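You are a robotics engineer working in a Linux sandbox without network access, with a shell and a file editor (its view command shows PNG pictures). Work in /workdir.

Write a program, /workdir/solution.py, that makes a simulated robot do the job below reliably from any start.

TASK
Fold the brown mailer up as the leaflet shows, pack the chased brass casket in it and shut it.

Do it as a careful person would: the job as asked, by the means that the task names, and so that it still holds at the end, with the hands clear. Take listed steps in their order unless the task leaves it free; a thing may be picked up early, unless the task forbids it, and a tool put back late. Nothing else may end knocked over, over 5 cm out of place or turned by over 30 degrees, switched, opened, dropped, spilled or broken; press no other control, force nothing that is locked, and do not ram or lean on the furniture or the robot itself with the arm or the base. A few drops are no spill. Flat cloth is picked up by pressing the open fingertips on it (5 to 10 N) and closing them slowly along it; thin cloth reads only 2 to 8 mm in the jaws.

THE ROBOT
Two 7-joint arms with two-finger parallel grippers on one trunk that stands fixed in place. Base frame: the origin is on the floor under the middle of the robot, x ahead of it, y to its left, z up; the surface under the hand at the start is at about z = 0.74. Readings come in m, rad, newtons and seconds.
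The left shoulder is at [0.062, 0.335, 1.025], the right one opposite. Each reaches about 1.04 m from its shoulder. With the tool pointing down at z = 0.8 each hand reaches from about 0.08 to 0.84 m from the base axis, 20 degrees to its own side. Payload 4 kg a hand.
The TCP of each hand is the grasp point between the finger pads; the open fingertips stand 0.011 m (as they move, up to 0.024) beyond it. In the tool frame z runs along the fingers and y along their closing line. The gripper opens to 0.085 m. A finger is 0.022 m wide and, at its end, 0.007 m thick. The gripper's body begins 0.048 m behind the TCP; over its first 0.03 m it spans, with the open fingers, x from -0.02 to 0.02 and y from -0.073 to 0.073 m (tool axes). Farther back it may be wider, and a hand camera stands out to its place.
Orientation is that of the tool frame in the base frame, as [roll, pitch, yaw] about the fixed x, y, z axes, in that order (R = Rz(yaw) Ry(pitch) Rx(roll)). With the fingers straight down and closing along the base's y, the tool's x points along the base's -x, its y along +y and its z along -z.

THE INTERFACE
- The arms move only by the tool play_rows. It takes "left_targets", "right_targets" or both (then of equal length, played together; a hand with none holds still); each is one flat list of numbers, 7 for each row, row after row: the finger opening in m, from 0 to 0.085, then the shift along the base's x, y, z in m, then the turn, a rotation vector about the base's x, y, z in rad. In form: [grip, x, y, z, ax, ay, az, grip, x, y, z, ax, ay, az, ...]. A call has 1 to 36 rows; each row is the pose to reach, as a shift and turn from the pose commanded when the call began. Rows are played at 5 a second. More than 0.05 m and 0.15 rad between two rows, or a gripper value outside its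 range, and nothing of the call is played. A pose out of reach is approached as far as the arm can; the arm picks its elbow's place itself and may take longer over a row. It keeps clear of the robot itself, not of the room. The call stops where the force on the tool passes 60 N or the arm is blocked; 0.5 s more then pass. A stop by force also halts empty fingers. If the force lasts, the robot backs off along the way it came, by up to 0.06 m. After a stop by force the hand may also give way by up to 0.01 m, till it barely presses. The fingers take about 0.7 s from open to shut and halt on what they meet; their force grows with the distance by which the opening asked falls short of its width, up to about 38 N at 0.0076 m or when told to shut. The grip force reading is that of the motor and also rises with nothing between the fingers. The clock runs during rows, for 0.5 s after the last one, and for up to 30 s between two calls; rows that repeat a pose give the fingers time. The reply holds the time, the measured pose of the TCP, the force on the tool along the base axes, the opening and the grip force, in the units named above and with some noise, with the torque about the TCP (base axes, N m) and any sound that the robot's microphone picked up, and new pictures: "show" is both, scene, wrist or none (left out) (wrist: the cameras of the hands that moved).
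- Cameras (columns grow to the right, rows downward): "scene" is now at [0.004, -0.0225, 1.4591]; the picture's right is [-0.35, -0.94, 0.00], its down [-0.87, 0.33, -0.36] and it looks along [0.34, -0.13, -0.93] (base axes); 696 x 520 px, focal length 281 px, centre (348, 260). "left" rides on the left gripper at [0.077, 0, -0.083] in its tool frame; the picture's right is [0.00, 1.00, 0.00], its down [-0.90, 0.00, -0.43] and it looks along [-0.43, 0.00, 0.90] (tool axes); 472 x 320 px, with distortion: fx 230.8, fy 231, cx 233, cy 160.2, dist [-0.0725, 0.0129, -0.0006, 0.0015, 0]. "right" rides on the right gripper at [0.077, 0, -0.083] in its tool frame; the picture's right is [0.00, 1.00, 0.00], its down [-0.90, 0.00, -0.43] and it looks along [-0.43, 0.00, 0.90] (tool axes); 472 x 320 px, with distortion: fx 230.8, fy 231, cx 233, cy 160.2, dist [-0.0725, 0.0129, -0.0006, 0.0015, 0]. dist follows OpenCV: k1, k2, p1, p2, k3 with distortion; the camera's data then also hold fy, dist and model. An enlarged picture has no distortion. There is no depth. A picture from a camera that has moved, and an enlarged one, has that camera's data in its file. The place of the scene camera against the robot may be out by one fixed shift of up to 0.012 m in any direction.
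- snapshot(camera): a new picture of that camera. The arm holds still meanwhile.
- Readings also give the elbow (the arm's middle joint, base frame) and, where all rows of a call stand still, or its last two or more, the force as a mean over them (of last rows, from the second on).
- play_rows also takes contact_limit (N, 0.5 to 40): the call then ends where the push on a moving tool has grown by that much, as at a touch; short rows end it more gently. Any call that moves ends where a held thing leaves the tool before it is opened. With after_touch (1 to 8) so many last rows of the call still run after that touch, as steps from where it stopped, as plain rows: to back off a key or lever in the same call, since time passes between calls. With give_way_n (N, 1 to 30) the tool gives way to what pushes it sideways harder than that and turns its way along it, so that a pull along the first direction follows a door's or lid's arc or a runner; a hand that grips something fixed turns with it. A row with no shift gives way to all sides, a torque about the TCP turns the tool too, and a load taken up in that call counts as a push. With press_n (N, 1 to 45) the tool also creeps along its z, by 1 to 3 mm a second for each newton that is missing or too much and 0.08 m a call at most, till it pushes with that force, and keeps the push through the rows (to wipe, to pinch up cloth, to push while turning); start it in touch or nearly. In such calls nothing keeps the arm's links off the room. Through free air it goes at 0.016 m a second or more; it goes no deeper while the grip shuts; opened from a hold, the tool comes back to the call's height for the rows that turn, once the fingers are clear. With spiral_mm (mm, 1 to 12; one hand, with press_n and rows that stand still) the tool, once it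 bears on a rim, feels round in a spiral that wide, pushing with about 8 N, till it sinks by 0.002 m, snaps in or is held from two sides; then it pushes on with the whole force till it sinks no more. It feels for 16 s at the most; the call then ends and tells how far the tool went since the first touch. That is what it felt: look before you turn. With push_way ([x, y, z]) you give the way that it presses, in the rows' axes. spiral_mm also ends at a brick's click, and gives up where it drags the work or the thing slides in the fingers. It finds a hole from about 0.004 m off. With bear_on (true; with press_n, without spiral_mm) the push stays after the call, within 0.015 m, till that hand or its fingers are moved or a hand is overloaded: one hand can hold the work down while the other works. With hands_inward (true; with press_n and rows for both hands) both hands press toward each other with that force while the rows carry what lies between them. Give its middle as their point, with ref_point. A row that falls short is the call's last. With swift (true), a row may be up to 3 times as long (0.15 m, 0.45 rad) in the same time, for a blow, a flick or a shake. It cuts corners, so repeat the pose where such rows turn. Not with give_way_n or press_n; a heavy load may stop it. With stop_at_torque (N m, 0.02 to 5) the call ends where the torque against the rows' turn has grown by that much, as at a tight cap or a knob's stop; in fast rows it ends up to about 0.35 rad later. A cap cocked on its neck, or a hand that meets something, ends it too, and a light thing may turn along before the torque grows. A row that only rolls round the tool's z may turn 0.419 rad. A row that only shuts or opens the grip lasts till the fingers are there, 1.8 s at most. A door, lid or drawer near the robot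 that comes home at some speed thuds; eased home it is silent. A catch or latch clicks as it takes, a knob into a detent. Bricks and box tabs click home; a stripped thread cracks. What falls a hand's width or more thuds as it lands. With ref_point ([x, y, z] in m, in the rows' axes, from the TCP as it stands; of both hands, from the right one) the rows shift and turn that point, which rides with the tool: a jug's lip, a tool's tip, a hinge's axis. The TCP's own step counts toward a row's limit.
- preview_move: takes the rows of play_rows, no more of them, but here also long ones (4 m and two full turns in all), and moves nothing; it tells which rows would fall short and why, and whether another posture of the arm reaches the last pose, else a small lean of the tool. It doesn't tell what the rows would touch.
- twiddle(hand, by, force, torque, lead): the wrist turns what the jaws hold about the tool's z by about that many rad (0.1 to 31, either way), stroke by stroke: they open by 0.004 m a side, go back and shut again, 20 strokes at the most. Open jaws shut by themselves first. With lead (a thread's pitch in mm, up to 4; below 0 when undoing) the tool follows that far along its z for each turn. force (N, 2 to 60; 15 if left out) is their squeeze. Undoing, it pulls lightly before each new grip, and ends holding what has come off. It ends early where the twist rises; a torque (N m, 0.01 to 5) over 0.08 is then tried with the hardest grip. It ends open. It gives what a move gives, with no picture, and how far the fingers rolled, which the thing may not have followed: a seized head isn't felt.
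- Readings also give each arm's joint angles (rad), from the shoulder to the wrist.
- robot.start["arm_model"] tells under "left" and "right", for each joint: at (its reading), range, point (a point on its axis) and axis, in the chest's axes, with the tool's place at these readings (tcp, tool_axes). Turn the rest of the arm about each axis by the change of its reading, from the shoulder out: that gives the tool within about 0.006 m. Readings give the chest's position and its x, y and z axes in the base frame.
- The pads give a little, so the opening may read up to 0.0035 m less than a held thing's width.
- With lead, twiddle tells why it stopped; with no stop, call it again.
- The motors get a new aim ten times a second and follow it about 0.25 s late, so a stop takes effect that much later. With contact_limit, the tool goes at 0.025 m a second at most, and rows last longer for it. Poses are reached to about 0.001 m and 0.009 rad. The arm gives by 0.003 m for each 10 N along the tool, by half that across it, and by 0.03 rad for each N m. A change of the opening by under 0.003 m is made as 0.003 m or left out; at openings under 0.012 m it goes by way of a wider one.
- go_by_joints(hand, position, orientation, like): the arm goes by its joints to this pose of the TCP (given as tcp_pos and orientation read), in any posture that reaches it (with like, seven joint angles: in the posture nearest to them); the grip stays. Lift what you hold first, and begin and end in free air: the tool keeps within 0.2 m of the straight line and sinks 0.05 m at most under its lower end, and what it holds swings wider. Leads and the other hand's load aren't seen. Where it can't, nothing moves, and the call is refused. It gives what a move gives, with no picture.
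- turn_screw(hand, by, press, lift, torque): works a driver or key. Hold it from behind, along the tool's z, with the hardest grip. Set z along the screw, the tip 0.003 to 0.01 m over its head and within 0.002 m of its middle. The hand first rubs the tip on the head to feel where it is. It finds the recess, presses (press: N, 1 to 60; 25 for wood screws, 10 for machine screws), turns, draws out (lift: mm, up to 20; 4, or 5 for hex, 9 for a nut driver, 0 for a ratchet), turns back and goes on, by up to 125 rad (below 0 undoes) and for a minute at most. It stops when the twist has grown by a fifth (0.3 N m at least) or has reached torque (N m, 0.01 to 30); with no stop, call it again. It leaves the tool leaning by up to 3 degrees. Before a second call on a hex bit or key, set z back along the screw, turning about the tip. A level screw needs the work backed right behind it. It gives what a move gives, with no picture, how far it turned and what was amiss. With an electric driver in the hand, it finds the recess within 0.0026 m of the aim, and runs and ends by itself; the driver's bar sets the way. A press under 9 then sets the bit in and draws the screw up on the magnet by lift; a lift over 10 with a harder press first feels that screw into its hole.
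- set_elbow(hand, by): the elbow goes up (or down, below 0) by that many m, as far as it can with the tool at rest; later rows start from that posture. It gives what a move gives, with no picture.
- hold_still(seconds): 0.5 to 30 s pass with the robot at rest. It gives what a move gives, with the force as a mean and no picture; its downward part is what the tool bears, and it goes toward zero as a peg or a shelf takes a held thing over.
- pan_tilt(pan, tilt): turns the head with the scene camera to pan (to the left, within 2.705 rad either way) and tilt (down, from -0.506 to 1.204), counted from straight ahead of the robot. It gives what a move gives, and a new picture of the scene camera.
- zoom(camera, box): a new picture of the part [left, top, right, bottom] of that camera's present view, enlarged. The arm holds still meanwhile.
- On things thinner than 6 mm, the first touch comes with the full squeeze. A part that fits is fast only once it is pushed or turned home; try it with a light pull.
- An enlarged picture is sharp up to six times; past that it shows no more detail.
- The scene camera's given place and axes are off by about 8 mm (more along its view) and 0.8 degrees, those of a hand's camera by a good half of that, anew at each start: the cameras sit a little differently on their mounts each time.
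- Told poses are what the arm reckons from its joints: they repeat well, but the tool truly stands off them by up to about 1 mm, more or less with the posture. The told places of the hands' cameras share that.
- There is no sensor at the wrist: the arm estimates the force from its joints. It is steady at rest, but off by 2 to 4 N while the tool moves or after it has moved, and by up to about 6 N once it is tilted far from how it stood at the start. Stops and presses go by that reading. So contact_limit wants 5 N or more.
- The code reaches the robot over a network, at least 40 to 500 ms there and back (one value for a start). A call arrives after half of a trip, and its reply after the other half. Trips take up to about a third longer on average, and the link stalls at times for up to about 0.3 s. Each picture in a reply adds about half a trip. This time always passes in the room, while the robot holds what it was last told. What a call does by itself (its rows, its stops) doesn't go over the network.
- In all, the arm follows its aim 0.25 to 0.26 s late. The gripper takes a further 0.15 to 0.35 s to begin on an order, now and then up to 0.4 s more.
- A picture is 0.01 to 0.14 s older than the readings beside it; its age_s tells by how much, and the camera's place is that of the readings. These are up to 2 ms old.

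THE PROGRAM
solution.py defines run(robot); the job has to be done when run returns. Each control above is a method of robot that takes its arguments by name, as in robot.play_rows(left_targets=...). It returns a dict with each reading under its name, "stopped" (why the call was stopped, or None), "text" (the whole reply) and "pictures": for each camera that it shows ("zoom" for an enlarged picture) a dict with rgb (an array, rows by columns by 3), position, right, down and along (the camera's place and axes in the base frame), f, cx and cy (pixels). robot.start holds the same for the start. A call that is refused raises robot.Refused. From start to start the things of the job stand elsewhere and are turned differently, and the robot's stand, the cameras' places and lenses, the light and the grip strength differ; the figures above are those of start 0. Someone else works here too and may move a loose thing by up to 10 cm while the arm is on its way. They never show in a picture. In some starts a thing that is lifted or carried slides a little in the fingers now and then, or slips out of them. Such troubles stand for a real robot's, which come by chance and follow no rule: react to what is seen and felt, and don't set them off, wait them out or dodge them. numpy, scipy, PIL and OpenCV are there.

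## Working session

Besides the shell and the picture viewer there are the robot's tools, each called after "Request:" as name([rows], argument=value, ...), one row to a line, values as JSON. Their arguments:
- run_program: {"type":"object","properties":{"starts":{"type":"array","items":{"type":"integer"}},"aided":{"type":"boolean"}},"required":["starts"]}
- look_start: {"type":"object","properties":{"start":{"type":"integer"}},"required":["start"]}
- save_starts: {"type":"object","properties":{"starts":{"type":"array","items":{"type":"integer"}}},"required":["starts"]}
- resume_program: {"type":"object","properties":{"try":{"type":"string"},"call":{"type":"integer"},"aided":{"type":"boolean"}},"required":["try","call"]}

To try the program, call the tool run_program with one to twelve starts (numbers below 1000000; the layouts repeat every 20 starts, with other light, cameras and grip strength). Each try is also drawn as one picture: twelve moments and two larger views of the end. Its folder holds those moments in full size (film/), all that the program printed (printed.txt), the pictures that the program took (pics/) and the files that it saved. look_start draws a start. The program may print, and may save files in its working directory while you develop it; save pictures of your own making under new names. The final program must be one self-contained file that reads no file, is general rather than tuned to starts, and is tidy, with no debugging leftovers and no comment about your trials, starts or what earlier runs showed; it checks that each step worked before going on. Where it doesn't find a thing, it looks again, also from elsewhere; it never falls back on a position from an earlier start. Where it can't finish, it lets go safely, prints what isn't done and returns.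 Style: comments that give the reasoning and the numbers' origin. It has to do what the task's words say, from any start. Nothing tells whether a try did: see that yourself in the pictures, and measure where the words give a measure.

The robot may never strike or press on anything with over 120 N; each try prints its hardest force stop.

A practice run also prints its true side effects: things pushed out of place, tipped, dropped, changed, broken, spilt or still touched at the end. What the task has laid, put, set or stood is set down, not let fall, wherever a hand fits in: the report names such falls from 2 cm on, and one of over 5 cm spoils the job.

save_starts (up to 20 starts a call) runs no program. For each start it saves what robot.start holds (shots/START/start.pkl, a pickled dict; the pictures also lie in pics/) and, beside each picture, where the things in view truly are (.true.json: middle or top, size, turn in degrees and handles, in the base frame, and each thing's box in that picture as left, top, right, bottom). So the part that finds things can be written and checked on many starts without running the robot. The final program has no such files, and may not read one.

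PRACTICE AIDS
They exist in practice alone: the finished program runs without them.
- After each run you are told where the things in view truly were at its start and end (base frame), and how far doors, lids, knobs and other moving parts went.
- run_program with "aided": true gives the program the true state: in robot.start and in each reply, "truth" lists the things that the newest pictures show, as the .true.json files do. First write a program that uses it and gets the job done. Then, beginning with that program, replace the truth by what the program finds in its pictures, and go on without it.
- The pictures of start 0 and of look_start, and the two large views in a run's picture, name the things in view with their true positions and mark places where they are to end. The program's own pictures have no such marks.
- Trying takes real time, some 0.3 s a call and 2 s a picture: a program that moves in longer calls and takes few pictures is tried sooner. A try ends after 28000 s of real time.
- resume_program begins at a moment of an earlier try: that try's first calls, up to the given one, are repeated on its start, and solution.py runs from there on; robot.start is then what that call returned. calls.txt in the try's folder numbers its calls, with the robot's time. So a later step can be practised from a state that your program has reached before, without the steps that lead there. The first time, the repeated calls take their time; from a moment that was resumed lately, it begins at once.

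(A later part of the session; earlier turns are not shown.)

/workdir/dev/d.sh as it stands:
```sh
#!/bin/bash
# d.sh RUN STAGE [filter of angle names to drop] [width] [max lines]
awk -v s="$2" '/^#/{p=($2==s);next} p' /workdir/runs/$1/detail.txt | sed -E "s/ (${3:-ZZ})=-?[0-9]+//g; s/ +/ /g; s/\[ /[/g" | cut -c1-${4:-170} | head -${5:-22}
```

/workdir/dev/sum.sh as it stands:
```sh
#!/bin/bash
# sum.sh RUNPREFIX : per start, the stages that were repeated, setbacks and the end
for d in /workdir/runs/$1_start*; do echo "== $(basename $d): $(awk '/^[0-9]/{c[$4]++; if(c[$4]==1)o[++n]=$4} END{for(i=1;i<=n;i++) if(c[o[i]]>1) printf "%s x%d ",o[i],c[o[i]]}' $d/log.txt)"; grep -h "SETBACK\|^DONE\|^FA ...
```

Request:
run_program(starts=[20,22,23,24,25,26], aided=true)

```text
start 20: the program ran to its end; ended at 809 s after 367 calls; force stops 0; side effects: none; picture: runs/055_start20/film.png
truly, at the start (base frame, m): brown mailer middle [0.385, -0.175, 0.741], turned -42.0 degrees; chased brass casket middle [0.482, 0.148, 0.756], turned -176.0 degrees; brown mailer inside top [0.387, -0.172, 0.743], turned -42.0 degrees; brown mailer right front ear middle [0.415, -0.311, 0.741], turned to -0.0 degrees (shut 90.0, open 0.0); brown mailer right inner wall middle [0.522, -0.299, 0.741], turned to 0.0 degrees (shut 90.0, open 0.0); brown mailer right wall top middle [0.499, -0.278, 0.741], turned to 0.0 degrees (shut 90.0, open 0.0); brown mailer right outer wall middle [0.475, -0.256, 0.741], turned to -0.0 degrees (shut 90.0, open 0.0); brown mailer tuck flap middle [0.546, 0.004, 0.741], turned to -0.0 degrees (shut 90.0, open 0.0); brown mailer left lid wing middle [0.418, 0.016, 0.741], turned to 0.0 degrees (shut 90.0, open 0.0); brown mailer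 lid middle [0.494, -0.053, 0.741], turned to -0.0 degrees (shut 90.0, open 0.0); brown mailer right back ear middle [0.523, -0.19, 0.741], turned to 0.0 degrees (shut 90.0, open 0.0); brown mailer front wall middle [0.33, -0.236, 0.741], turned to 0.0 degrees (shut 90.0, open 0.0); brown mailer left back ear middle [0.355, -0.038, 0.741], turned to 0.0 degrees (shut 90.0, open 0.0); brown mailer right lid wing middle [0.571, -0.122, 0.741], turned to 0.0 degrees (shut 90.0, open 0.0); brown mailer back wall middle [0.44, -0.113, 0.741], turned to -0.0 degrees (shut 90.0, open 0.0); leaflet middle [0.798, -0.084, 0.873], turned -101.0 degrees
truly, at the end (base frame, m): brown mailer middle [0.471, -0.13, 0.741], turned -82.0 degrees; chased brass casket middle [0.464, -0.129, 0.759], turned -82.0 degrees; brown mailer inside top [0.475, -0.129, 0.743], turned -82.0 degrees; brown mailer left wall top middle [0.459, -0.04, 0.798], turned to 93.4 degrees (shut 90.0, open 0.0); brown mailer right wall top middle [0.483, -0.219, 0.798], turned to 93.0 degrees (shut 90.0, open 0.0); brown mailer left outer wall middle [0.458, -0.037, 0.77], turned to 89.5 degrees (shut 90.0, open 0.0); brown mailer right outer wall middle [0.484, -0.222, 0.77], turned to 89.5 degrees (shut 90.0, open 0.0); brown mailer left inner wall middle [0.459, -0.044, 0.77], turned to 85.8 degrees (shut 90.0, open 0.0); brown mailer left back ear middle [0.488, -0.036, 0.768], turned to 89.5 degrees (shut 90.0, open 0.0); brown mailer left lid wing middle [0.461, -0.051, 0.776], turned to 97.8 degrees (shut 90.0, open 0.0); brown mailer left front ear middle [0.428, -0.044, 0.769], turned to 89.5 degrees (shut 90.0, open 0.0); brown mailer right inner wall middle [0.483, -0.215, 0.77], turned to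 86.3 degrees (shut 90.0, open 0.0); brown mailer right lid wing middle [0.482, -0.206, 0.776], turned to 101.6 degrees (shut 90.0, open 0.0); brown mailer right back ear middle [0.513, -0.215, 0.768], turned to 89.5 degrees (shut 90.0, open 0.0); brown mailer lid middle [0.471, -0.129, 0.796], turned to 91.5 degrees (shut 90.0, open 0.0); brown mailer front wall middle [0.417, -0.137, 0.77], turned to 89.4 degrees (shut 90.0, open 0.0)
truly, parts that move: brown mailer right front ear turns from 90 (shut) to 0 (open) degrees: -0 at the start, -23.3 to 147.5 on the way, 89.5 at the end; brown mailer right inner wall turns from 90 (shut) to 0 (open) degrees: 0 at the start, -0.1 to 108.8 on the way, 86.3 at the end; brown mailer right wall top turns from 90 (shut) to 0 (open) degrees: 0 at the start, 0 to 98 on the way, 93 at the end; brown mailer right outer wall turns from 90 (shut) to 0 (open) degrees: -0 at the start, -0 to 90.4 on the way, 89.5 at the end; brown mailer tuck flap turns from 90 (shut) to 0 (open) degrees: -0 at the start, -0.1 to 102.9 on the way, 88 at the end; brown mailer left lid wing turns from 90 (shut) to 0 (open) degrees: 0 at the start, -1.1 to 172 on the way, 97.8 at the end; brown mailer lid turns from 90 (shut) to 0 (open) degrees: -0 at the start, -62.4 to 91.5 on the way, 91.5 at the end; brown mailer right back ear turns from 90 (shut) to 0 (open) degrees: 0 at the start, -16.7 to 144.9 on the way, 89.5 at the end

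start 22: the program ran to its end; ended at 761 s after 348 calls; force stops 0; side effects: none; picture: runs/055_start22/film.png
truly, at the start (base frame, m): brown mailer middle [0.402, -0.013, 0.741], turned -120.0 degrees; chased brass casket middle [0.421, 0.274, 0.756], turned 143.0 degrees; brown mailer inside top [0.406, -0.015, 0.743], turned -120.0 degrees; brown mailer left inner wall middle [0.495, 0.147, 0.741], turned to 0.0 degrees (shut 90.0, open 0.0); brown mailer right back ear middle [0.416, -0.152, 0.741], turned to 0.0 degrees (shut 90.0, open 0.0); brown mailer left wall top middle [0.479, 0.12, 0.741], turned to 0.0 degrees (shut 90.0, open 0.0); brown mailer back wall middle [0.474, -0.055, 0.741], turned to -0.0 degrees (shut 90.0, open 0.0); brown mailer right lid wing middle [0.493, -0.184, 0.741], turned to 0.0 degrees (shut 90.0, open 0.0); brown mailer right outer wall middle [0.341, -0.119, 0.741], turned to -0.0 degrees (shut 90.0, open 0.0); brown mailer lid middle [0.544, -0.095, 0.741], turned to -0.0 degrees (shut 90.0, open 0.0); brown mailer right wall top middle [0.325, -0.147, 0.741], turned to 0.0 degrees (shut 90.0, open 0.0); brown mailer left outer wall middle [0.463, 0.092, 0.741], turned to -0.0 degrees (shut 90.0, open 0.0); brown mailer right inner wall middle [0.31, -0.174, 0.741], turned to 0.0 degrees (shut 90.0, open 0.0); brown mailer left front ear middle [0.388, 0.126, 0.741], turned to -0.0 degrees (shut 90.0, open 0.0); brown mailer tuck flap middle [0.611, -0.133, 0.741], turned to -0.0 degrees (shut 90.0, open 0.0); brown mailer right front ear middle [0.275, -0.071, 0.741], turned to -0.0 degrees (shut 90.0, open 0.0)
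truly, at the end (base frame, m): brown mailer middle [0.474, -0.148, 0.741], turned -86.0 degrees; chased brass casket middle [0.467, -0.151, 0.759], turned 93.0 degrees; brown mailer left wall top middle [0.468, -0.058, 0.798], turned to 93.1 degrees (shut 90.0, open 0.0); brown mailer right wall top middle [0.48, -0.238, 0.798], turned to 94.7 degrees (shut 90.0, open 0.0); brown mailer left outer wall middle [0.468, -0.055, 0.77], turned to 89.5 degrees (shut 90.0, open 0.0); brown mailer right outer wall middle [0.48, -0.241, 0.77], turned to 89.5 degrees (shut 90.0, open 0.0); brown mailer left front ear middle [0.437, -0.06, 0.769], turned to 89.5 degrees (shut 90.0, open 0.0); brown mailer left inner wall middle [0.468, -0.062, 0.77], turned to 86.2 degrees (shut 90.0, open 0.0); brown mailer left lid wing middle [0.47, -0.069, 0.776], turned to 98.8 degrees (shut 90.0, open 0.0); brown mailer left back ear middle [0.498, -0.056, 0.768], turned to 89.5 degrees (shut 90.0, open 0.0); brown mailer right inner wall middle [0.48, -0.234, 0.77], turned to 84.5 degrees (shut 90.0, open 0.0); brown mailer right lid wing middle [0.48, -0.226, 0.776], turned to 101.5 degrees (shut 90.0, open 0.0); brown mailer lid middle [0.475, -0.148, 0.796], turned to 91.5 degrees (shut 90.0, open 0.0); brown mailer front wall middle [0.42, -0.152, 0.77], turned to 89.4 degrees (shut 90.0, open 0.0); brown mailer tuck flap middle [0.423, -0.151, 0.769], turned to 88.0 degrees (shut 90.0, open 0.0); brown mailer back wall middle [0.527, -0.144, 0.77], turned to 91.0 degrees (shut 90.0, open 0.0)
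truly, parts that move: brown mailer left inner wall turns from 90 (shut) to 0 (open) degrees: 0 at the start, 0 to 108.9 on the way, 86.2 at the end; brown mailer right back ear turns from 90 (shut) to 0 (open) degrees: 0 at the start, -14.8 to 140 on the way, 89.5 at the end; brown mailer left wall top turns from 90 (shut) to 0 (open) degrees: 0 at the start, 0 to 99.5 on the way, 93.1 at the end; brown mailer back wall turns from 90 (shut) to 0 (open) degrees: -0 at the start, -1.2 to 141.9 on the way, 91 at the end; brown mailer right lid wing turns from 90 (shut) to 0 (open) degrees: 0 at the start, -0.8 to 172 on the way, 101.5 at the end; brown mailer right outer wall turns from 90 (shut) to 0 (open) degrees: -0 at the start, -0 to 90.4 on the way, 89.5 at the end; brown mailer lid turns from 90 (shut) to 0 (open) degrees: -0 at the start, -62.3 to 91.5 on the way, 91.5 at the end; brown mailer right wall top turns from 90 (shut) to 0 (open) degrees: 0 at the start, 0 to 96.9 on the way, 94.7 at the end

start 23: the program ran to its end; ended at 850 s after 356 calls; force stops 0; side effects: none; picture: runs/055_start23/film.png
truly, at the start (base frame, m): brown mailer middle [0.391, -0.149, 0.741], turned -79.0 degrees; chased brass casket middle [0.418, 0.166, 0.756], turned -116.0 degrees; brown mailer inside top [0.394, -0.149, 0.743], turned -79.0 degrees; brown mailer left lid wing middle [0.531, -0.016, 0.741], turned to 0.0 degrees (shut 90.0, open 0.0); brown mailer right inner wall middle [0.427, -0.331, 0.741], turned to 0.0 degrees (shut 90.0, open 0.0); brown mailer right back ear middle [0.493, -0.245, 0.741], turned to 0.0 degrees (shut 90.0, open 0.0); brown mailer right wall top middle [0.421, -0.3, 0.741], turned to 0.0 degrees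 (shut 90.0, open 0.0); brown mailer right lid wing middle [0.572, -0.218, 0.741], turned to 0.0 degrees (shut 90.0, open 0.0); brown mailer left back ear middle [0.448, -0.022, 0.741], turned to 0.0 degrees (shut 90.0, open 0.0); brown mailer right outer wall middle [0.415, -0.269, 0.741], turned to -0.0 degrees (shut 90.0, open 0.0); brown mailer left inner wall middle [0.354, 0.032, 0.741], turned to 0.0 degrees (shut 90.0, open 0.0); brown mailer left wall top middle [0.36, 0.002, 0.741], turned to 0.0 degrees (shut 90.0, open 0.0); leaflet middle [0.794, -0.2, 0.873], turned -78.0 degrees; brown mailer left outer wall middle [0.366, -0.03, 0.741], turned to -0.0 degrees (shut 90.0, open 0.0); brown mailer right front ear middle [0.333, -0.277, 0.741], turned to -0.0 degrees (shut 90.0, open 0.0); brown mailer lid middle [0.551, -0.117, 0.741], turned to -0.0 degrees (shut 90.0, open 0.0)
truly, at the end (base frame, m): brown mailer middle [0.47, -0.13, 0.741], turned -85.0 degrees; chased brass casket middle [0.463, -0.13, 0.759], turned -86.0 degrees; brown mailer inside top [0.474, -0.13, 0.743], turned -85.0 degrees; brown mailer right wall top middle [0.477, -0.22, 0.798], turned to 93.4 degrees (shut 90.0, open 0.0); brown mailer left wall top middle [0.463, -0.04, 0.798], turned to 92.8 degrees (shut 90.0, open 0.0); brown mailer right outer wall middle [0.477, -0.223, 0.77], turned to 89.5 degrees (shut 90.0, open 0.0); brown mailer left outer wall middle [0.462, -0.037, 0.77], turned to 89.5 degrees (shut 90.0, open 0.0); brown mailer right inner wall middle [0.477, -0.216, 0.77], turned to 85.8 degrees (shut 90.0, open 0.0); brown mailer left front ear middle [0.432, -0.043, 0.769], turned to 89.5 degrees (shut 90.0, open 0.0); brown mailer left inner wall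 middle [0.463, -0.044, 0.77], turned to 86.4 degrees (shut 90.0, open 0.0); brown mailer right lid wing middle [0.477, -0.207, 0.776], turned to 101.8 degrees (shut 90.0, open 0.0); brown mailer left lid wing middle [0.464, -0.05, 0.776], turned to 96.1 degrees (shut 90.0, open 0.0); brown mailer left back ear middle [0.492, -0.038, 0.768], turned to 89.5 degrees (shut 90.0, open 0.0); brown mailer right back ear middle [0.507, -0.217, 0.768], turned to 89.5 degrees (shut 90.0, open 0.0); brown mailer lid middle [0.47, -0.13, 0.796], turned to 91.5 degrees (shut 90.0, open 0.0); brown mailer front wall middle [0.416, -0.134, 0.77], turned to 89.4 degrees (shut 90.0, open 0.0)
truly, parts that move: brown mailer left lid wing turns from 90 (shut) to 0 (open) degrees: 0 at the start, -1.2 to 172 on the way, 96.1 at the end; brown mailer right inner wall turns from 90 (shut) to 0 (open) degrees: 0 at the start, -1.5 to 108.9 on the way, 85.8 at the end; brown mailer right back ear turns from 90 (shut) to 0 (open) degrees: 0 at the start, -18.8 to 142.8 on the way, 89.5 at the end; brown mailer right wall top turns from 90 (shut) to 0 (open) degrees: 0 at the start, 0 to 98.8 on the way, 93.4 at the end; brown mailer right lid wing turns from 90 (shut) to 0 (open) degrees: 0 at the start, -1.7 to 172 on the way, 101.8 at the end; brown mailer left back ear turns from 90 (shut) to 0 (open) degrees: 0 at the start, -18.8 to 139.5 on the way, 89.5 at the end; brown mailer right outer wall turns from 90 (shut) to 0 (open) degrees: -0 at the start, -0 to 90.4 on the way, 89.5 at the end; brown mailer left inner wall turns from 90 (shut) to 0 (open) degrees: 0 at the start, -1.6 to 109.6 on the way, 86.4 at the end

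start 24: the program ran to its end; ended at 770 s after 334 calls; force stops 0; side effects: none; picture: runs/055_start24/film.png
truly, at the start (base frame, m): brown mailer middle [0.408, -0.219, 0.741], turned -106.0 degrees; chased brass casket middle [0.444, 0.188, 0.756], turned -119.0 degrees; brown mailer inside top [0.411, -0.22, 0.743], turned -106.0 degrees; brown mailer right lid wing middle [0.538, -0.362, 0.741], turned to 0.0 degrees (shut 90.0, open 0.0); brown mailer right back ear middle [0.455, -0.35, 0.741], turned to 0.0 degrees (shut 90.0, open 0.0); brown mailer tuck flap middle [0.64, -0.284, 0.741], turned to -0.0 degrees (shut 90.0, open 0.0); brown mailer lid middle [0.565, -0.263, 0.741], turned to -0.0 degrees (shut 90.0, open 0.0); brown mailer back wall middle [0.487, -0.241, 0.741], turned to -0.0 degrees (shut 90.0, open 0.0); brown mailer right outer wall middle [0.375, -0.337, 0.741], turned to -0.0 degrees (shut 90.0, open 0.0); brown mailer right wall top middle [0.366, -0.367, 0.741], turned to 0.0 degrees (shut 90.0, open 0.0); brown mailer left inner wall middle [0.457, -0.041, 0.741], turned to 0.0 degrees (shut 90.0, open 0.0); brown mailer right inner wall middle [0.358, -0.397, 0.741], turned to 0.0 degrees (shut 90.0, open 0.0); brown mailer left wall top middle [0.449, -0.071, 0.741], turned to 0.0 degrees (shut 90.0, open 0.0); brown mailer left lid wing middle [0.593, -0.164, 0.741], turned to 0.0 degrees (shut 90.0, open 0.0); brown mailer left outer wall middle [0.44, -0.101, 0.741], turned to -0.0 degrees (shut 90.0, open 0.0); brown mailer left front ear middle [0.36, -0.088, 0.741], turned to -0.0 degrees (shut 90.0, open 0.0)
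truly, at the end (base frame, m): brown mailer middle [0.477, -0.135, 0.741], turned -88.0 degrees; chased brass casket middle [0.472, -0.137, 0.759], turned -89.0 degrees; brown mailer inside top [0.481, -0.135, 0.743], turned -88.0 degrees; brown mailer left wall top middle [0.475, -0.045, 0.798], turned to 93.1 degrees (shut 90.0, open 0.0); brown mailer right wall top middle [0.48, -0.225, 0.798], turned to 92.7 degrees (shut 90.0, open 0.0); brown mailer left outer wall middle [0.475, -0.042, 0.77], turned to 89.5 degrees (shut 90.0, open 0.0); brown mailer right outer wall middle [0.48, -0.229, 0.77], turned to 89.5 degrees (shut 90.0, open 0.0); brown mailer left front ear middle [0.444, -0.046, 0.769], turned to 89.5 degrees (shut 90.0, open 0.0); brown mailer left inner wall middle [0.475, -0.049, 0.77], turned to 86.1 degrees (shut 90.0, open 0.0); brown mailer right inner wall middle [0.48, -0.221, 0.77], turned to 86.6 degrees (shut 90.0, open 0.0); brown mailer left lid wing middle [0.476, -0.056, 0.776], turned to 98.2 degrees (shut 90.0, open 0.0); brown mailer right lid wing middle [0.48, -0.213, 0.776], turned to 101.6 degrees (shut 90.0, open 0.0); brown mailer left back ear middle [0.505, -0.044, 0.768], turned to 89.5 degrees (shut 90.0, open 0.0); brown mailer right back ear middle [0.51, -0.224, 0.768], turned to 89.5 degrees (shut 90.0, open 0.0); brown mailer lid middle [0.478, -0.135, 0.796], turned to 91.5 degrees (shut 90.0, open 0.0); brown mailer front wall middle [0.423, -0.137, 0.77], turned to 89.4 degrees (shut 90.0, open 0.0)
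truly, parts that move: brown mailer right lid wing turns from 90 (shut) to 0 (open) degrees: 0 at the start, -1.1 to 172 on the way, 101.6 at the end; brown mailer right back ear turns from 90 (shut) to 0 (open) degrees: 0 at the start, -13.7 to 143.8 on the way, 89.5 at the end; brown mailer tuck flap turns from 90 (shut) to 0 (open) degrees: -0 at the start, -0 to 104.4 on the way, 88 at the end; brown mailer lid turns from 90 (shut) to 0 (open) degrees: -0 at the start, -62.8 to 91.5 on the way, 91.5 at the end; brown mailer back wall turns from 90 (shut) to 0 (open) degrees: -0 at the start, -1.1 to 141.3 on the way, 91 at the end; brown mailer right outer wall turns from 90 (shut) to 0 (open) degrees: -0 at the start, -0 to 90.5 on the way, 89.5 at the end; brown mailer right wall top turns from 90 (shut) to 0 (open) degrees: 0 at the start, 0 to 97.9 on the way, 92.7 at the end; brown mailer left inner wall turns from 90 (shut) to 0 (open) degrees: 0 at the start, -1.5 to 108.5 on the way, 86.1 at the end

start 25: the program ran to its end; ended at 732 s after 335 calls; force stops 0; side effects: none; picture: runs/055_start25/film.png
truly, at the start (base frame, m): brown mailer middle [0.431, -0.103, 0.741], turned -76.0 degrees; chased brass casket middle [0.408, 0.206, 0.756], turned -35.0 degrees; brown mailer inside top [0.435, -0.102, 0.743], turned -76.0 degrees; brown mailer right back ear middle [0.538, -0.193, 0.741], turned to 0.0 degrees (shut 90.0, open 0.0); brown mailer right outer wall middle [0.461, -0.221, 0.741], turned to -0.0 degrees (shut 90.0, open 0.0); brown mailer right wall top middle [0.469, -0.252, 0.741], turned to 0.0 degrees (shut 90.0, open 0.0); brown mailer right inner wall middle [0.476, -0.282, 0.741], turned to 0.0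 degrees (shut 90.0, open 0.0); brown mailer right lid wing middle [0.616, -0.162, 0.741], turned to 0.0 degrees (shut 90.0, open 0.0); brown mailer right front ear middle [0.38, -0.232, 0.741], turned to -0.0 degrees (shut 90.0, open 0.0); brown mailer back wall middle [0.511, -0.082, 0.741], turned to -0.0 degrees (shut 90.0, open 0.0); brown mailer lid middle [0.59, -0.063, 0.741], turned to -0.0 degrees (shut 90.0, open 0.0); brown mailer front wall middle [0.352, -0.123, 0.741], turned to 0.0 degrees (shut 90.0, open 0.0); brown mailer left inner wall middle [0.386, 0.077, 0.741], turned to 0.0 degrees (shut 90.0, open 0.0); brown mailer left back ear middle [0.482, 0.027, 0.741], turned to 0.0 degrees (shut 90.0, open 0.0); brown mailer left lid wing middle [0.565, 0.037, 0.741], turned to 0.0 degrees (shut 90.0, open 0.0); brown mailer left wall top middle [0.394, 0.047, 0.741], turned to 0.0 degrees (shut 90.0, open 0.0)
truly, at the end (base frame, m): brown mailer middle [0.471, -0.132, 0.741], turned -84.0 degrees; chased brass casket middle [0.464, -0.13, 0.759], turned -84.0 degrees; brown mailer inside top [0.475, -0.131, 0.743], turned -84.0 degrees; brown mailer left wall top middle [0.462, -0.042, 0.798], turned to 93.8 degrees (shut 90.0, open 0.0); brown mailer right wall top middle [0.481, -0.221, 0.798], turned to 93.1 degrees (shut 90.0, open 0.0); brown mailer left outer wall middle [0.462, -0.039, 0.77], turned to 89.5 degrees (shut 90.0, open 0.0); brown mailer right outer wall middle [0.481, -0.225, 0.77], turned to 89.5 degrees (shut 90.0, open 0.0); brown mailer left inner wall middle [0.463, -0.046, 0.77], turned to 85.5 degrees (shut 90.0, open 0.0); brown mailer right inner wall middle [0.48, -0.218, 0.77], turned to 86.2 degrees (shut 90.0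, open 0.0); brown mailer left lid wing middle [0.464, -0.053, 0.776], turned to 98.0 degrees (shut 90.0, open 0.0); brown mailer left front ear middle [0.432, -0.045, 0.769], turned to 89.5 degrees (shut 90.0, open 0.0); brown mailer left back ear middle [0.492, -0.039, 0.768], turned to 89.5 degrees (shut 90.0, open 0.0); brown mailer right lid wing middle [0.48, -0.209, 0.776], turned to 101.5 degrees (shut 90.0, open 0.0); brown mailer right back ear middle [0.51, -0.218, 0.768], turned to 89.5 degrees (shut 90.0, open 0.0); brown mailer lid middle [0.472, -0.132, 0.796], turned to 91.5 degrees (shut 90.0, open 0.0); brown mailer front wall middle [0.417, -0.137, 0.77], turned to 89.4 degrees (shut 90.0, open 0.0)
truly, parts that move: brown mailer right back ear turns from 90 (shut) to 0 (open) degrees: 0 at the start, -15.7 to 141.9 on the way, 89.5 at the end; brown mailer right outer wall turns from 90 (shut) to 0 (open) degrees: -0 at the start, -0 to 90.4 on the way, 89.5 at the end; brown mailer right wall top turns from 90 (shut) to 0 (open) degrees: 0 at the start, 0 to 98.4 on the way, 93.1 at the end; brown mailer right inner wall turns from 90 (shut) to 0 (open) degrees: 0 at the start, -1.4 to 109.8 on the way, 86.2 at the end; brown mailer right lid wing turns from 90 (shut) to 0 (open) degrees: 0 at the start, -1.2 to 172 on the way, 101.5 at the end; brown mailer right front ear turns from 90 (shut) to 0 (open) degrees: -0 at the start, -26.2 to 146.2 on the way, 89.5 at the end; brown mailer back wall turns from 90 (shut) to 0 (open) degrees: -0 at the start, -1.2 to 142.1 on the way, 91 at the end; brown mailer lid turns from 90 (shut) to 0 (open) degrees: -0 at the start, -61.9 to 91.5 on the way, 91.5 at the end

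start 26: the program ran to its end; ended at 523 s after 261 calls; force stops 0; side effects: none; picture: runs/055_start26/film.png
truly, at the start (base frame, m): brown mailer middle [0.4, -0.114, 0.741], turned -117.0 degrees; chased brass casket middle [0.464, 0.247, 0.756], turned 113.0 degrees; brown mailer inside top [0.403, -0.116, 0.743], turned -117.0 degrees; brown mailer left inner wall middle [0.482, 0.052, 0.741], turned to 0.0 degrees (shut 90.0, open 0.0); brown mailer lid middle [0.546, -0.187, 0.741], turned to -0.0 degrees (shut 90.0, open 0.0); brown mailer right lid wing middle [0.501, -0.279, 0.741], turned to 0.0 degrees (shut 90.0, open 0.0); brown mailer back wall middle [0.474, -0.151, 0.741], turned to -0.0 degrees (shut 90.0, open 0.0); brown mailer right back ear middle [0.422, -0.252, 0.741], turned to 0.0 degrees (shut 90.0, open 0.0); brown mailer left wall top middle [0.468, 0.024, 0.741], turned to 0.0 degrees (shut 90.0, open 0.0); brown mailer tuck flap middle [0.615, -0.221, 0.741], turned to -0.0 degrees (shut 90.0, open 0.0); brown mailer left outer wall middle [0.454, -0.005, 0.741], turned to -0.0 degrees (shut 90.0, open 0.0); brown mailer left front ear middle [0.378, 0.024, 0.741], turned to -0.0 degrees (shut 90.0, open 0.0); brown mailer right outer wall middle [0.345, -0.223, 0.741], turned to -0.0 degrees (shut 90.0, open 0.0); brown mailer left lid wing middle [0.593, -0.095, 0.741], turned to 0.0 degrees (shut 90.0, open 0.0); brown mailer right wall top middle [0.331, -0.252, 0.741], turned to 0.0 degrees (shut 90.0, open 0.0); brown mailer left back ear middle [0.523, -0.049, 0.741], turned to 0.0 degrees (shut 90.0, open 0.0)
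truly, at the end (base frame, m): brown mailer middle [0.462, -0.134, 0.741], turned -91.0 degrees; chased brass casket middle [0.464, 0.247, 0.756], turned 113.0 degrees; brown mailer inside top [0.466, -0.134, 0.743], turned -91.0 degrees; brown mailer right wall top middle [0.459, -0.263, 0.789], turned to 40.1 degrees (shut 90.0, open 0.0); brown mailer right inner wall middle [0.46, -0.239, 0.807], turned to 58.8 degrees (shut 90.0, open 0.0); brown mailer right lid wing middle [0.546, -0.239, 0.846], turned to -1.2 degrees (shut 90.0, open 0.0); brown mailer left lid wing middle [0.549, -0.033, 0.846], turned to -1.2 degrees (shut 90.0, open 0.0); brown mailer left inner wall middle [0.465, 0.051, 0.743], turned to 0.0 degrees (shut 90.0, open 0.0); brown mailer left wall top middle [0.464, 0.019, 0.742], turned to 0.1 degrees (shut 90.0, open 0.0); brown mailer right outer wall middle [0.46, -0.246, 0.764], turned to 51.1 degrees (shut 90.0, open 0.0); brown mailer left front ear middle [0.431, -0.04, 0.77], turned to 81.1 degrees (shut 90.0, open 0.0); brown mailer right front ear middle [0.428, -0.223, 0.77], turned to 92.0 degrees (shut 90.0, open 0.0); brown mailer right back ear middle [0.495, -0.229, 0.772], turned to 79.9 degrees (shut 90.0, open 0.0); brown mailer left back ear middle [0.498, -0.042, 0.772], turned to 82.5 degrees (shut 90.0, open 0.0); brown mailer left outer wall middle [0.464, -0.012, 0.742], turned to 0.8 degrees (shut 90.0, open 0.0); brown mailer lid middle [0.547, -0.136, 0.845], turned to -16.2 degrees (shut 90.0, open 0.0)
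truly, parts that move: brown mailer left inner wall turns from 90 (shut) to 0 (open) degrees: 0 at the start, 0 to 0 on the way, 0 at the end; brown mailer lid turns from 90 (shut) to 0 (open) degrees: -0 at the start, -37.1 to 28.6 on the way, -16.2 at the end; brown mailer right lid wing turns from 90 (shut) to 0 (open) degrees: 0 at the start, -1.3 to 0 on the way, -1.2 at the end; brown mailer back wall turns from 90 (shut) to 0 (open) degrees: -0 at the start, -1 to 142.2 on the way, 81.1 at the end; brown mailer right back ear turns from 90 (shut) to 0 (open) degrees: 0 at the start, -16.3 to 140.3 on the way, 79.9 at the end; brown mailer left wall top turns from 90 (shut) to 0 (open) degrees: 0 at the start, 0 to 0.1 on the way, 0.1 at the end; brown mailer tuck flap turns from 90 (shut) to 0 (open) degrees: -0 at the start, -0 to 7.4 on the way, 0.1 at the end; brown mailer left outer wall turns from 90 (shut) to 0 (open) degrees: -0 at the start, -0 to 5.7 on the way, 0.8 at the end
```

```bash
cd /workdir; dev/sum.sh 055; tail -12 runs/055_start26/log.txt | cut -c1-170
```

```text
== 055_start20: survey x2 slide x3 lock_side+1 x3 lock_side-1 x2 shut x2 
DONE 808.7
== 055_start22: survey x2 slide x2 lock_side+1 x3 lock_side-1 x2 shut x2 
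DONE 760.2
== 055_start23: survey x2 slide x2 lock_side+1 x3 lock_side-1 x2 shut x2 
DONE 848.0
== 055_start24: survey x2 slide x2 lock_side+1 x3 lock_side-1 x2 shut x2 
DONE 769.1
== 055_start25: survey x2 slide x2 lock_side+1 x3 lock_side-1 x2 shut x2 
DONE 731.2
== 055_start26: survey x2 slide x4 lock_side+1 x9 
FAILED lock_side+1 261 ~~~~~~~~~~~~~~~^^^^^^
<run_path>.Setback: it does not stay as it should
19 c211 t409 lock_side+1 [ 461.8 -134.9  -92.2] e [ 2.  -0.1  0.1] ROW=51-0 RWT=63-5 RIW=53+7 
20 c218 t424 lock_side+1 [ 464.3 -135.2  -90.9] e [ 2.3 -0.2  0.2] BW=90+1 LBE=89-1 
21 c233 t464 lock_side+1 [ 462.8 -134.1  -91.9] e [ 2.5 -0.1  0.3] RBE=80+19 ROW=51-1 RWT=46-0 RIW=58+3 
22 c236 t464 lock_side+1 [ 462.7 -134.5  -91.9] e [ 2.4 -0.5  0.3] RBE=80+22 ROW=51-1 RWT=46+0 RIW=58+2 
23 c243 t479 lock_side+1 [ 465.5 -135.4  -89.8] e [ 2.5 -0.3  0.2] BW=89+1 RBE=80+18 LBE=88-2 
24 c258 t520 lock_side+1 [ 464.  -134.9  -90.7] e [ 2.4 -0.6  0.1] RBE=80+20 ROW=51-3 RWT=40+22 RIW=59-21 
25 c261 t520 lock_side+1 [ 463.9 -134.8  -90.8] e [ 2.3 -0.6  0.1] RBE=80+21 ROW=51-3 RWT=40+21 RIW=59-21 
FAILED lock_side+1 261                                                                                                                           ~~~~~~~~~~~~~~~^^^^^^
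  File "solution.py", line 1427, in perform
    raise trouble or Setback("it does not stay as it should")
<run_path>.Setback: it does not stay as it should
```

```bash
cd /workdir && dev/d.sh 055_start26 lock_side+1 "L[BF]E|L[IO]W|LWT|[LR]LW|L|TF" 190 42
```

```text
185 356 play l [-28. -5.9 9.9] o0.0 F[0.3 -0.4 1.1] | BW=69 FW=85 RBE=80 RFE=83 ROW=46 RWT=13 | [-2.3 1.4 0.1] 0 
186 359 play l [-208.7 -24.5 148.5] o0.0 F[0.5 0.1 1.6] | FW=85 RBE=80 RFE=83 ROW=46 RWT=13 | [-2.3 1.4 0.1] 0 
187 361 play l [-93.3 62.5 105.7] o25.5 F[0.3 -0.7 0.7] | BW=69 ROW=46 RWT=13 | [-2.3 1.4 0.1] 0 
188 362 play l [-93.5 39.3 45.4] o25.5 F[1.3 0.2 1.5] | BW=69 FW=85 RWT=13 | [-2.2 1.6 0.1] 0 
189 365 play l [-92.9 39.2 45.6] o3.2 F[0.3 0.5 3.5] | BW=69 FW=85 ROW=46 RWT=13 | [-1.3 2.3 0.8] 0 
190 368 play l [-90.6 24. 37.5] o3.2 F[0.1 0.4 4.5] | BW=92 FW=85 RWT=13 | [-0.2 0.4 0.7] 0 
194 372 play r [171.2 -0.2 56. ] o0.0 F[-0.4 -2.5 -0.4] | BW=92 RBE=88 RFE=83 ROW=45 RWT=13 | [-1.6 -0.1 0.1] 0 
195 378 play r [71.3 -0.2 62.5] o0.0 F[-0.9 -3.7 9.1] | BW=92 RBE=90 RFE=90 RIW=17 ROW=90 RWT=70 | [-1.6 0.5 0.1] 0 
196 380 hold | BW=92 RBE=90 RFE=89 RIW=17 ROW=89 RWT=74 | [-1.6 0.5 0.1] 0 
197 384 play r [48.1 -0.6 27.4] o0.0 F[-2. -1.5 2.9] | BW=91 FW=84 RBE=90 RFE=89 RIW=67 ROW=89 RWT=75 | [-1.7 0.5 0.2] 0 
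198 388 hold | BW=91 FW=84 RBE=89 RFE=89 RIW=67 ROW=89 RWT=75 | [-2.3 0.5 0.1] 0 
199 391 play r [117.6 -0.8 99.2] o0.0 F[-0.7 -2.4 -0.2] | BW=92 RBE=88 RFE=83 RIW=36 ROW=47 RWT=43 | [-2.3 -0.3 0.3] 0 
200 393 play r [136.5 -1. 84.9] o53.6 F[-0.9 -2.2 0.7] | BW=92 RBE=88 RFE=83 RIW=36 ROW=47 RWT=43 | [-2.3 -0.3 0.3] 0 
201 400 play r [83.8 -0.2 15.7] o48.8 F[2.2 -0.7 4.3] | BW=92 FW=88 RBE=90 RFE=90 RIW=97 ROW=90 RWT=67 | [-1.3 3.9 -0.4] 0 
202 402 play r [87.5 -0.3 14.9] o48.3 F[-2.5 -2.1 4.8] | BW=92 FW=88 RBE=90 RFE=90 RIW=101 ROW=90 RWT=68 | [-1.3 3.4 -0.4] 0 
203 405 play r [68.8 -1.3 99.7] o69.7 F[-1.4 -1.6 -0.7] | BW=91 RBE=88 RFE=84 RIW=53 ROW=51 RWT=63 | [-4.6 2.3 -1.8] 0 
204 407 play l [-90.5 13.9 80.5] o22.1 F[1.7 0. 0.6] | BW=81 RBE=80 RFE=84 RIW=53 ROW=51 RWT=63 | [-4.8 2.3 -1.7] 0 
205 409 play l [-209.1 -22.5 149.8] o0.0 F[-0.3 -0.5 0.9] r [209.7 -18.7 150.2] o0.0 F[-2.1 -1.4 -0.6] | RBE=80 RFE=84 RIW=53 ROW=51 RWT=63 | [-4.8 2.3 -1.7] 0 
212 417 play l [-93.6 37.4 105.1] o25.3 F[0.4 0.3 0.2] | BW=81 FW=86 RIW=53 RWT=63 | [-1.8 0. -0. ] 0 
213 418 play l [-93. 28.5 40.8] o24.8 F[1.4 1.1 1.5] | BW=81 FW=86 RIW=53 RWT=63 | [-1.8 0. -0. ] 0 
214 421 play l [-93.3 28.5 40.4] o3.2 F[1.1 0.9 1.5] | BW=81 FW=86 RIW=53 RWT=63 | [-0.8 2.8 0.8] 0 
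215 424 play l [-90.3 23.3 36.5] o3.2 F[0.9 0.9 2.7] | BW=90 FW=86 RIW=53 RWT=62 | [0.2 -0.2 1.1] 0 
219 428 play r [144.8 -1.3 13.6] o0.0 F[-0.4 -1.9 -0.4] | BW=90 RBE=86 RFE=83 RIW=53 ROW=49 RWT=62 | [-2. 0. -0.1] 0 
220 433 play r [72.4 -0.3 59.2] o0.0 F[-0.2 -2.4 0.5] | BW=90 RBE=88 RFE=88 RIW=51 ROW=71 RWT=64 | [-6.3 2.3 -2.7] 0 
221 436 hold | BW=90 RBE=88 RFE=87 RIW=51 ROW=70 RWT=64 | [-6.3 2.5 -2.7] 0 
222 440 play r [44.4 1. 44.1] o0.0 F[-3.2 -6.8 39.6] | BW=90 RBE=93 RFE=122 RIW=91 ROW=91 RWT=31 | [-6.4 3.1 -2.7] 0 
223 443 hold | BW=90 FW=91 RBE=89 RFE=89 RIW=76 ROW=86 RWT=68 | [-5.5 1.9 -1.9] 0 
224 447 play r [117.3 -0.8 98.5] o0.0 F[-2.5 -1.7 -0.3] | BW=90 RBE=86 RFE=84 RIW=54 ROW=51 RWT=63 | [-4. 1.2 -1.3] 0 
225 449 play r [112.7 -1. 52.4] o68.3 F[-1.2 -2.6 1.1] | BW=90 RBE=86 RFE=83 RIW=54 ROW=45 RWT=63 | [-4. 1.2 -1.3] 0 
226 456 play r [83.1 1.3 19.6] o65.5 F[1.2 -0.3 5.9] | BW=90 FW=92 RBE=88 RFE=143 RIW=75 ROW=70 RWT=44 | [-2.6 1.7 -0.5] 0 
227 458 play r [88.1 0.3 17.3] o65.5 F[-1.9 -0.6 3.7] | BW=90 FW=92 RBE=88 RFE=140 RIW=74 ROW=69 RWT=44 | [-3.2 0.2 -0.5] 0 
228 460 play r [60.8 -0.9 99.1] o85.1 F[-1.8 -2.2 -1.4] | BW=90 RBE=86 RFE=88 RIW=58 ROW=51 RWT=46 | [-4. 1. -1.3] 0 
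229 462 play l [-90.8 14.4 80.9] o22.1 F[1.6 0.7 0.6] | BW=81 FW=87 RBE=80 RFE=88 RIW=58 ROW=51 RWT=46 | [-4.1 1.2 -1.3] 0 
230 464 play l [-209. -23.5 149.8] o0.0 F[1.6 0.7 0.9] r [209.8 -17.9 149.2] o0.0 F[-2.4 -1.7 -0.6] | RBE=80 RFE=88 RIW=58 ROW=51 RWT=46 | [-4. 1.3 -1.3] 0 
237 472 play l [-93.6 37.4 104.6] o24.8 F[1.2 -0.5 1.4] | BW=81 FW=87 RIW=58 RWT=46 | [-2.6 0.5 -0.4] 0 
238 473 play l [-93.8 28.7 40.2] o24.8 F[1.9 -0.6 1. ] | BW=81 FW=87 RIW=58 RWT=46 | [-2.6 0.5 -0.4] 0 
239 476 play l [-92.8 28.5 39.9] o3.2 F[1.1 -0.8 0.8] | BW=81 FW=86 RIW=58 RWT=46 | [-0.7 2.1 1.2] 0 
240 479 play l [-90.3 23.1 36.8] o3.2 F[1.2 -0.4 1.7] | BW=89 FW=86 RIW=58 RWT=46 | [0.3 -0.6 1.9] 0 
244 483 play r [145. 0.1 13.9] o0.0 F[-0.8 -1.2 -0.9] | BW=89 RBE=86 RFE=88 RIW=58 ROW=49 RWT=46 | [-1.7 -0.2 0.1] 0 
245 489 play r [72.4 -0.4 58.9] o0.0 F[-1.4 -2.6 -0.8] | BW=89 RBE=88 RFE=87 RIW=56 ROW=72 RWT=61 | [-5.9 1.4 -2.5] 0 
246 492 hold | BW=89 RBE=88 RFE=87 RIW=56 ROW=71 RWT=61 | [-5.7 2. -2.5] 0 
247 495 play r [46.4 1.6 45.3] o0.0 F[1.4 -8. 40.1] | BW=90 RBE=89 RFE=120 RIW=98 ROW=88 RWT=23 | [-5.6 3. -2.6] 0 
```

```bash
cd /workdir && cat > dev/rolls.py <<'EOF'
import sys,glob,re
for pat in sys.argv[1:]:
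  for d in sorted(glob.glob(f'/workdir/runs/{pat}_start*')):
    txt=open(d+'/detail.txt').read().split('\n# ')
    for blk in txt:
        if not blk.startswith('lock_side'): continue
        s='R' if blk[9]=='+' else 'L'; L=[l for l in blk.split('\n')[1:] if l]
        def A(l):
            g=lambda n:(re.search(rf'\b{n}=(-?\d+)',l) or [0,'.'])[1]
            return f"{g(s+'OW')},{g(s+'WT')},{g(s+'IW')}"
        h=[i for i,l in enumerate(L) if ' hold ' in l]
        if len(h)<2: continue
        i=h[1]; o=lambda l:re.search(r' o([\d.]+)',l)[1]
        e=re.findall(r'\| \[([^\]]*)\]',L[h[0]])
        print(d.split('/')[-1][:11].ljust(11),s,'in',A(L[h[0]-2]),'h1',A(L[h[0]]),'h2',A(L[i]),'free',A(L[i+1]),'die',A(L[i+3]),'o'+o(L[i+3]),'shut',A(L[i+4]),'o'+o(L[i+4]),'err',' '.join(e[0].split()), 'ears',*re.findall(rf'\b(?:{s}[BF]E|[BF]W)=\d+',L[i+3]))
EOF
python3 dev/rolls.py 052 055 | cut -c1-200
```

```text
052_start1  R in 46,10,. h1 89,85,8 h2 89,97,45 free 51,56,23 die 89,96,64 o25.2 shut 90,73,108 o9.6 err -0.3 1.9 0.8 ears BW=90 FW=86 RBE=89 RFE=90
052_start1  L in 46,13,4 h1 90,84,11 h2 90,99,37 free 52,57,18 die 90,99,59 o26.7 shut 89,88,77 o22.0 err -0.1 1.8 0.6 ears BW=90 FW=88 LBE=90 LFE=90
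052_start10 R in 47,10,. h1 89,75,18 h2 90,98,40 free 51,56,20 die 90,98,61 o26.0 shut 89,80,88 o19.6 err 0.4 1.8 -0.3 ears BW=91 FW=86 RBE=90 RFE=90
052_start10 L in 45,16,. h1 90,85,8 h2 90,99,41 free 52,57,21 die 89,98,62 o25.2 shut 90,73,107 o9.2 err 0.6 -0.6 -0.3 ears BW=89 FW=88 LBE=89 LFE=89
052_start12 R in 47,10,. h1 89,73,12 h2 89,96,42 free 50,54,21 die 89,98,63 o24.9 shut 90,70,110 o9.2 err 1.3 0.9 0.3 ears BW=91 FW=86 RBE=89 RFE=90
052_start12 L in 48,10,. h1 90,84,8 h2 90,99,37 free 52,58,18 die 90,99,59 o26.9 shut 90,73,107 o9.5 err 1. 1.2 0.5 ears BW=90 FW=88 LBE=90 LFE=90
052_start14 R in 47,10,. h1 89,86,8 h2 90,98,41 free 52,57,21 die 89,96,64 o25.3 shut 90,70,110 o9.1 err -0.7 2.1 0. ears BW=91 FW=85 RBE=89 RFE=90
052_start14 L in 47,12,. h1 90,83,8 h2 90,99,38 free 52,57,19 die 89,98,62 o25.6 shut 90,73,107 o9.7 err -1.6 0.2 -0.7 ears BW=89 FW=88 LBE=89 LFE=89
052_start17 R in 43,17,. h1 89,83,8 h2 90,98,38 free 51,57,19 die 89,97,63 o24.5 shut 90,71,109 o9.2 err -2.9 -0.2 0.3 ears BW=90 FW=86 RBE=89 RFE=90
052_start17 L in 47,13,. h1 90,83,8 h2 90,99,40 free 52,58,20 die 89,98,62 o25.2 shut 89,98,62 o25.2 err -0.9 -0.3 -0.1 ears BW=90 FW=88 LBE=89 LFE=89
052_start8  R in 46,11,. h1 90,90,8 h2 90,99,43 free 52,57,22 die 89,89,73 o25.3 shut 89,89,73 o25.3 err -0.8 2. 0.3 ears BW=91 FW=86 RBE=89 RFE=89
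052_start8  L in 44,18,. h1 90,85,8 h2 90,99,39 free 52,57,19 die 90,99,59 o26.2 shut 90,74,106 o9.3 err -0.8 1.4 0.1 ears BW=90 FW=88 LBE=90 LFE=90
055_start20 R in 47,12,. h1 90,84,9 h2 90,98,39 free 52,56,20 die 90,98,60 o26.5 shut 89,87,77 o22.1 err -1.3 1.1 -0.4 ears BW=90 FW=86 RBE=90 RFE=90
055_start20 L in 46,12,. h1 90,82,9 h2 90,99,40 free 52,57,20 die 89,98,61 o25.5 shut 89,84,83 o20.3 err -0.4 -0.8 -0.4 ears BW=89 FW=88 LBE=89 LFE=89
055_start22 R in 45,10,. h1 88,86,8 h2 88,96,45 free 51,56,23 die 89,97,64 o25.5 shut 89,74,98 o16.4 err 0.3 4. 1.1 ears BW=90 FW=86 RBE=89 RFE=90
055_start22 L in 47,14,3 h1 90,85,11 h2 90,99,37 free 52,57,18 die 90,99,58 o27.3 shut 89,91,72 o23.7 err -1. 3. 0.4 ears BW=90 FW=88 LBE=90 LFE=90
055_start23 R in 48,10,. h1 90,86,8 h2 90,99,39 free 52,57,20 die 89,98,62 o25.5 shut 90,71,109 o9.2 err -0. 0.2 0.1 ears BW=91 FW=86 RBE=89 RFE=90
055_start23 L in 47,10,. h1 90,87,8 h2 90,99,42 free 52,58,22 die 88,87,60 o38.5 shut 89,98,62 o24.9 err 0.4 -1.7 0.2 ears BW=89 FW=88 LBE=89 LFE=89
055_start24 R in 46,13,. h1 90,87,8 h2 90,98,42 free 52,56,22 die 90,97,62 o25.6 shut 90,72,108 o9.1 err -3.3 0.6 0.1 ears BW=91 FW=86 RBE=90 RFE=90
055_start24 L in 45,15,. h1 90,87,8 h2 90,99,41 free 52,58,20 die 89,98,62 o25.6 shut 90,72,108 o9.1 err -1.9 -0.6 -0.2 ears BW=90 FW=88 LBE=89 LFE=89
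055_start25 R in 46,13,. h1 90,88,8 h2 90,98,41 free 52,57,21 die 88,86,68 o34.4 shut 90,70,110 o9.2 err -1.2 0.3 0.3 ears BW=90 FW=85 RBE=89 RFE=89
055_start25 L in 47,12,. h1 90,80,9 h2 90,100,36 free 52,57,17 die 89,98,62 o25.6 shut 89,98,62 o25.6 err -0.3 -0.2 0.1 ears BW=89 FW=88 LBE=89 LFE=89
055_start26 R in 45,13,. h1 89,74,17 h2 89,75,67 free 47,43,36 die 90,67,97 o48.8 shut 90,68,101 o48.3 err -1.6 0.5 0.1 ears BW=92 FW=88 RBE=90 RFE=90
```

```bash
cd /workdir; ls runs/055_start26/film runs/055_start26/pics | tail -50 | tr '\n' ' '
```

```text
228_zoom.json 228_zoom.png 243_zoom.json 243_zoom.png 244_zoom.json 244_zoom.png 245_zoom.json 245_zoom.png 246_zoom.json 246_zoom.png 247_zoom.json 247_zoom.png 248_zoom.json 248_zoom.png 253_zoom.json 253_zoom.png 254_zoom.json 254_zoom.png 255_zoom.json 255_zoom.png 270_zoom.json 270_zoom.png 271_zoom.json 271_zoom.png 272_zoom.json 272_zoom.png 273_zoom.json 273_zoom.png 274_zoom.json 274_zoom.png 275_zoom.json 275_zoom.png 280_zoom.json 280_zoom.png 281_zoom.json 281_zoom.png 282_zoom.json 282_zoom.png 297_zoom.json 297_zoom.png 298_zoom.json 298_zoom.png 299_zoom.json 299_zoom.png 300_zoom.json 300_zoom.png 301_zoom.json 301_zoom.png 302_zoom.json 302_zoom.png 
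```

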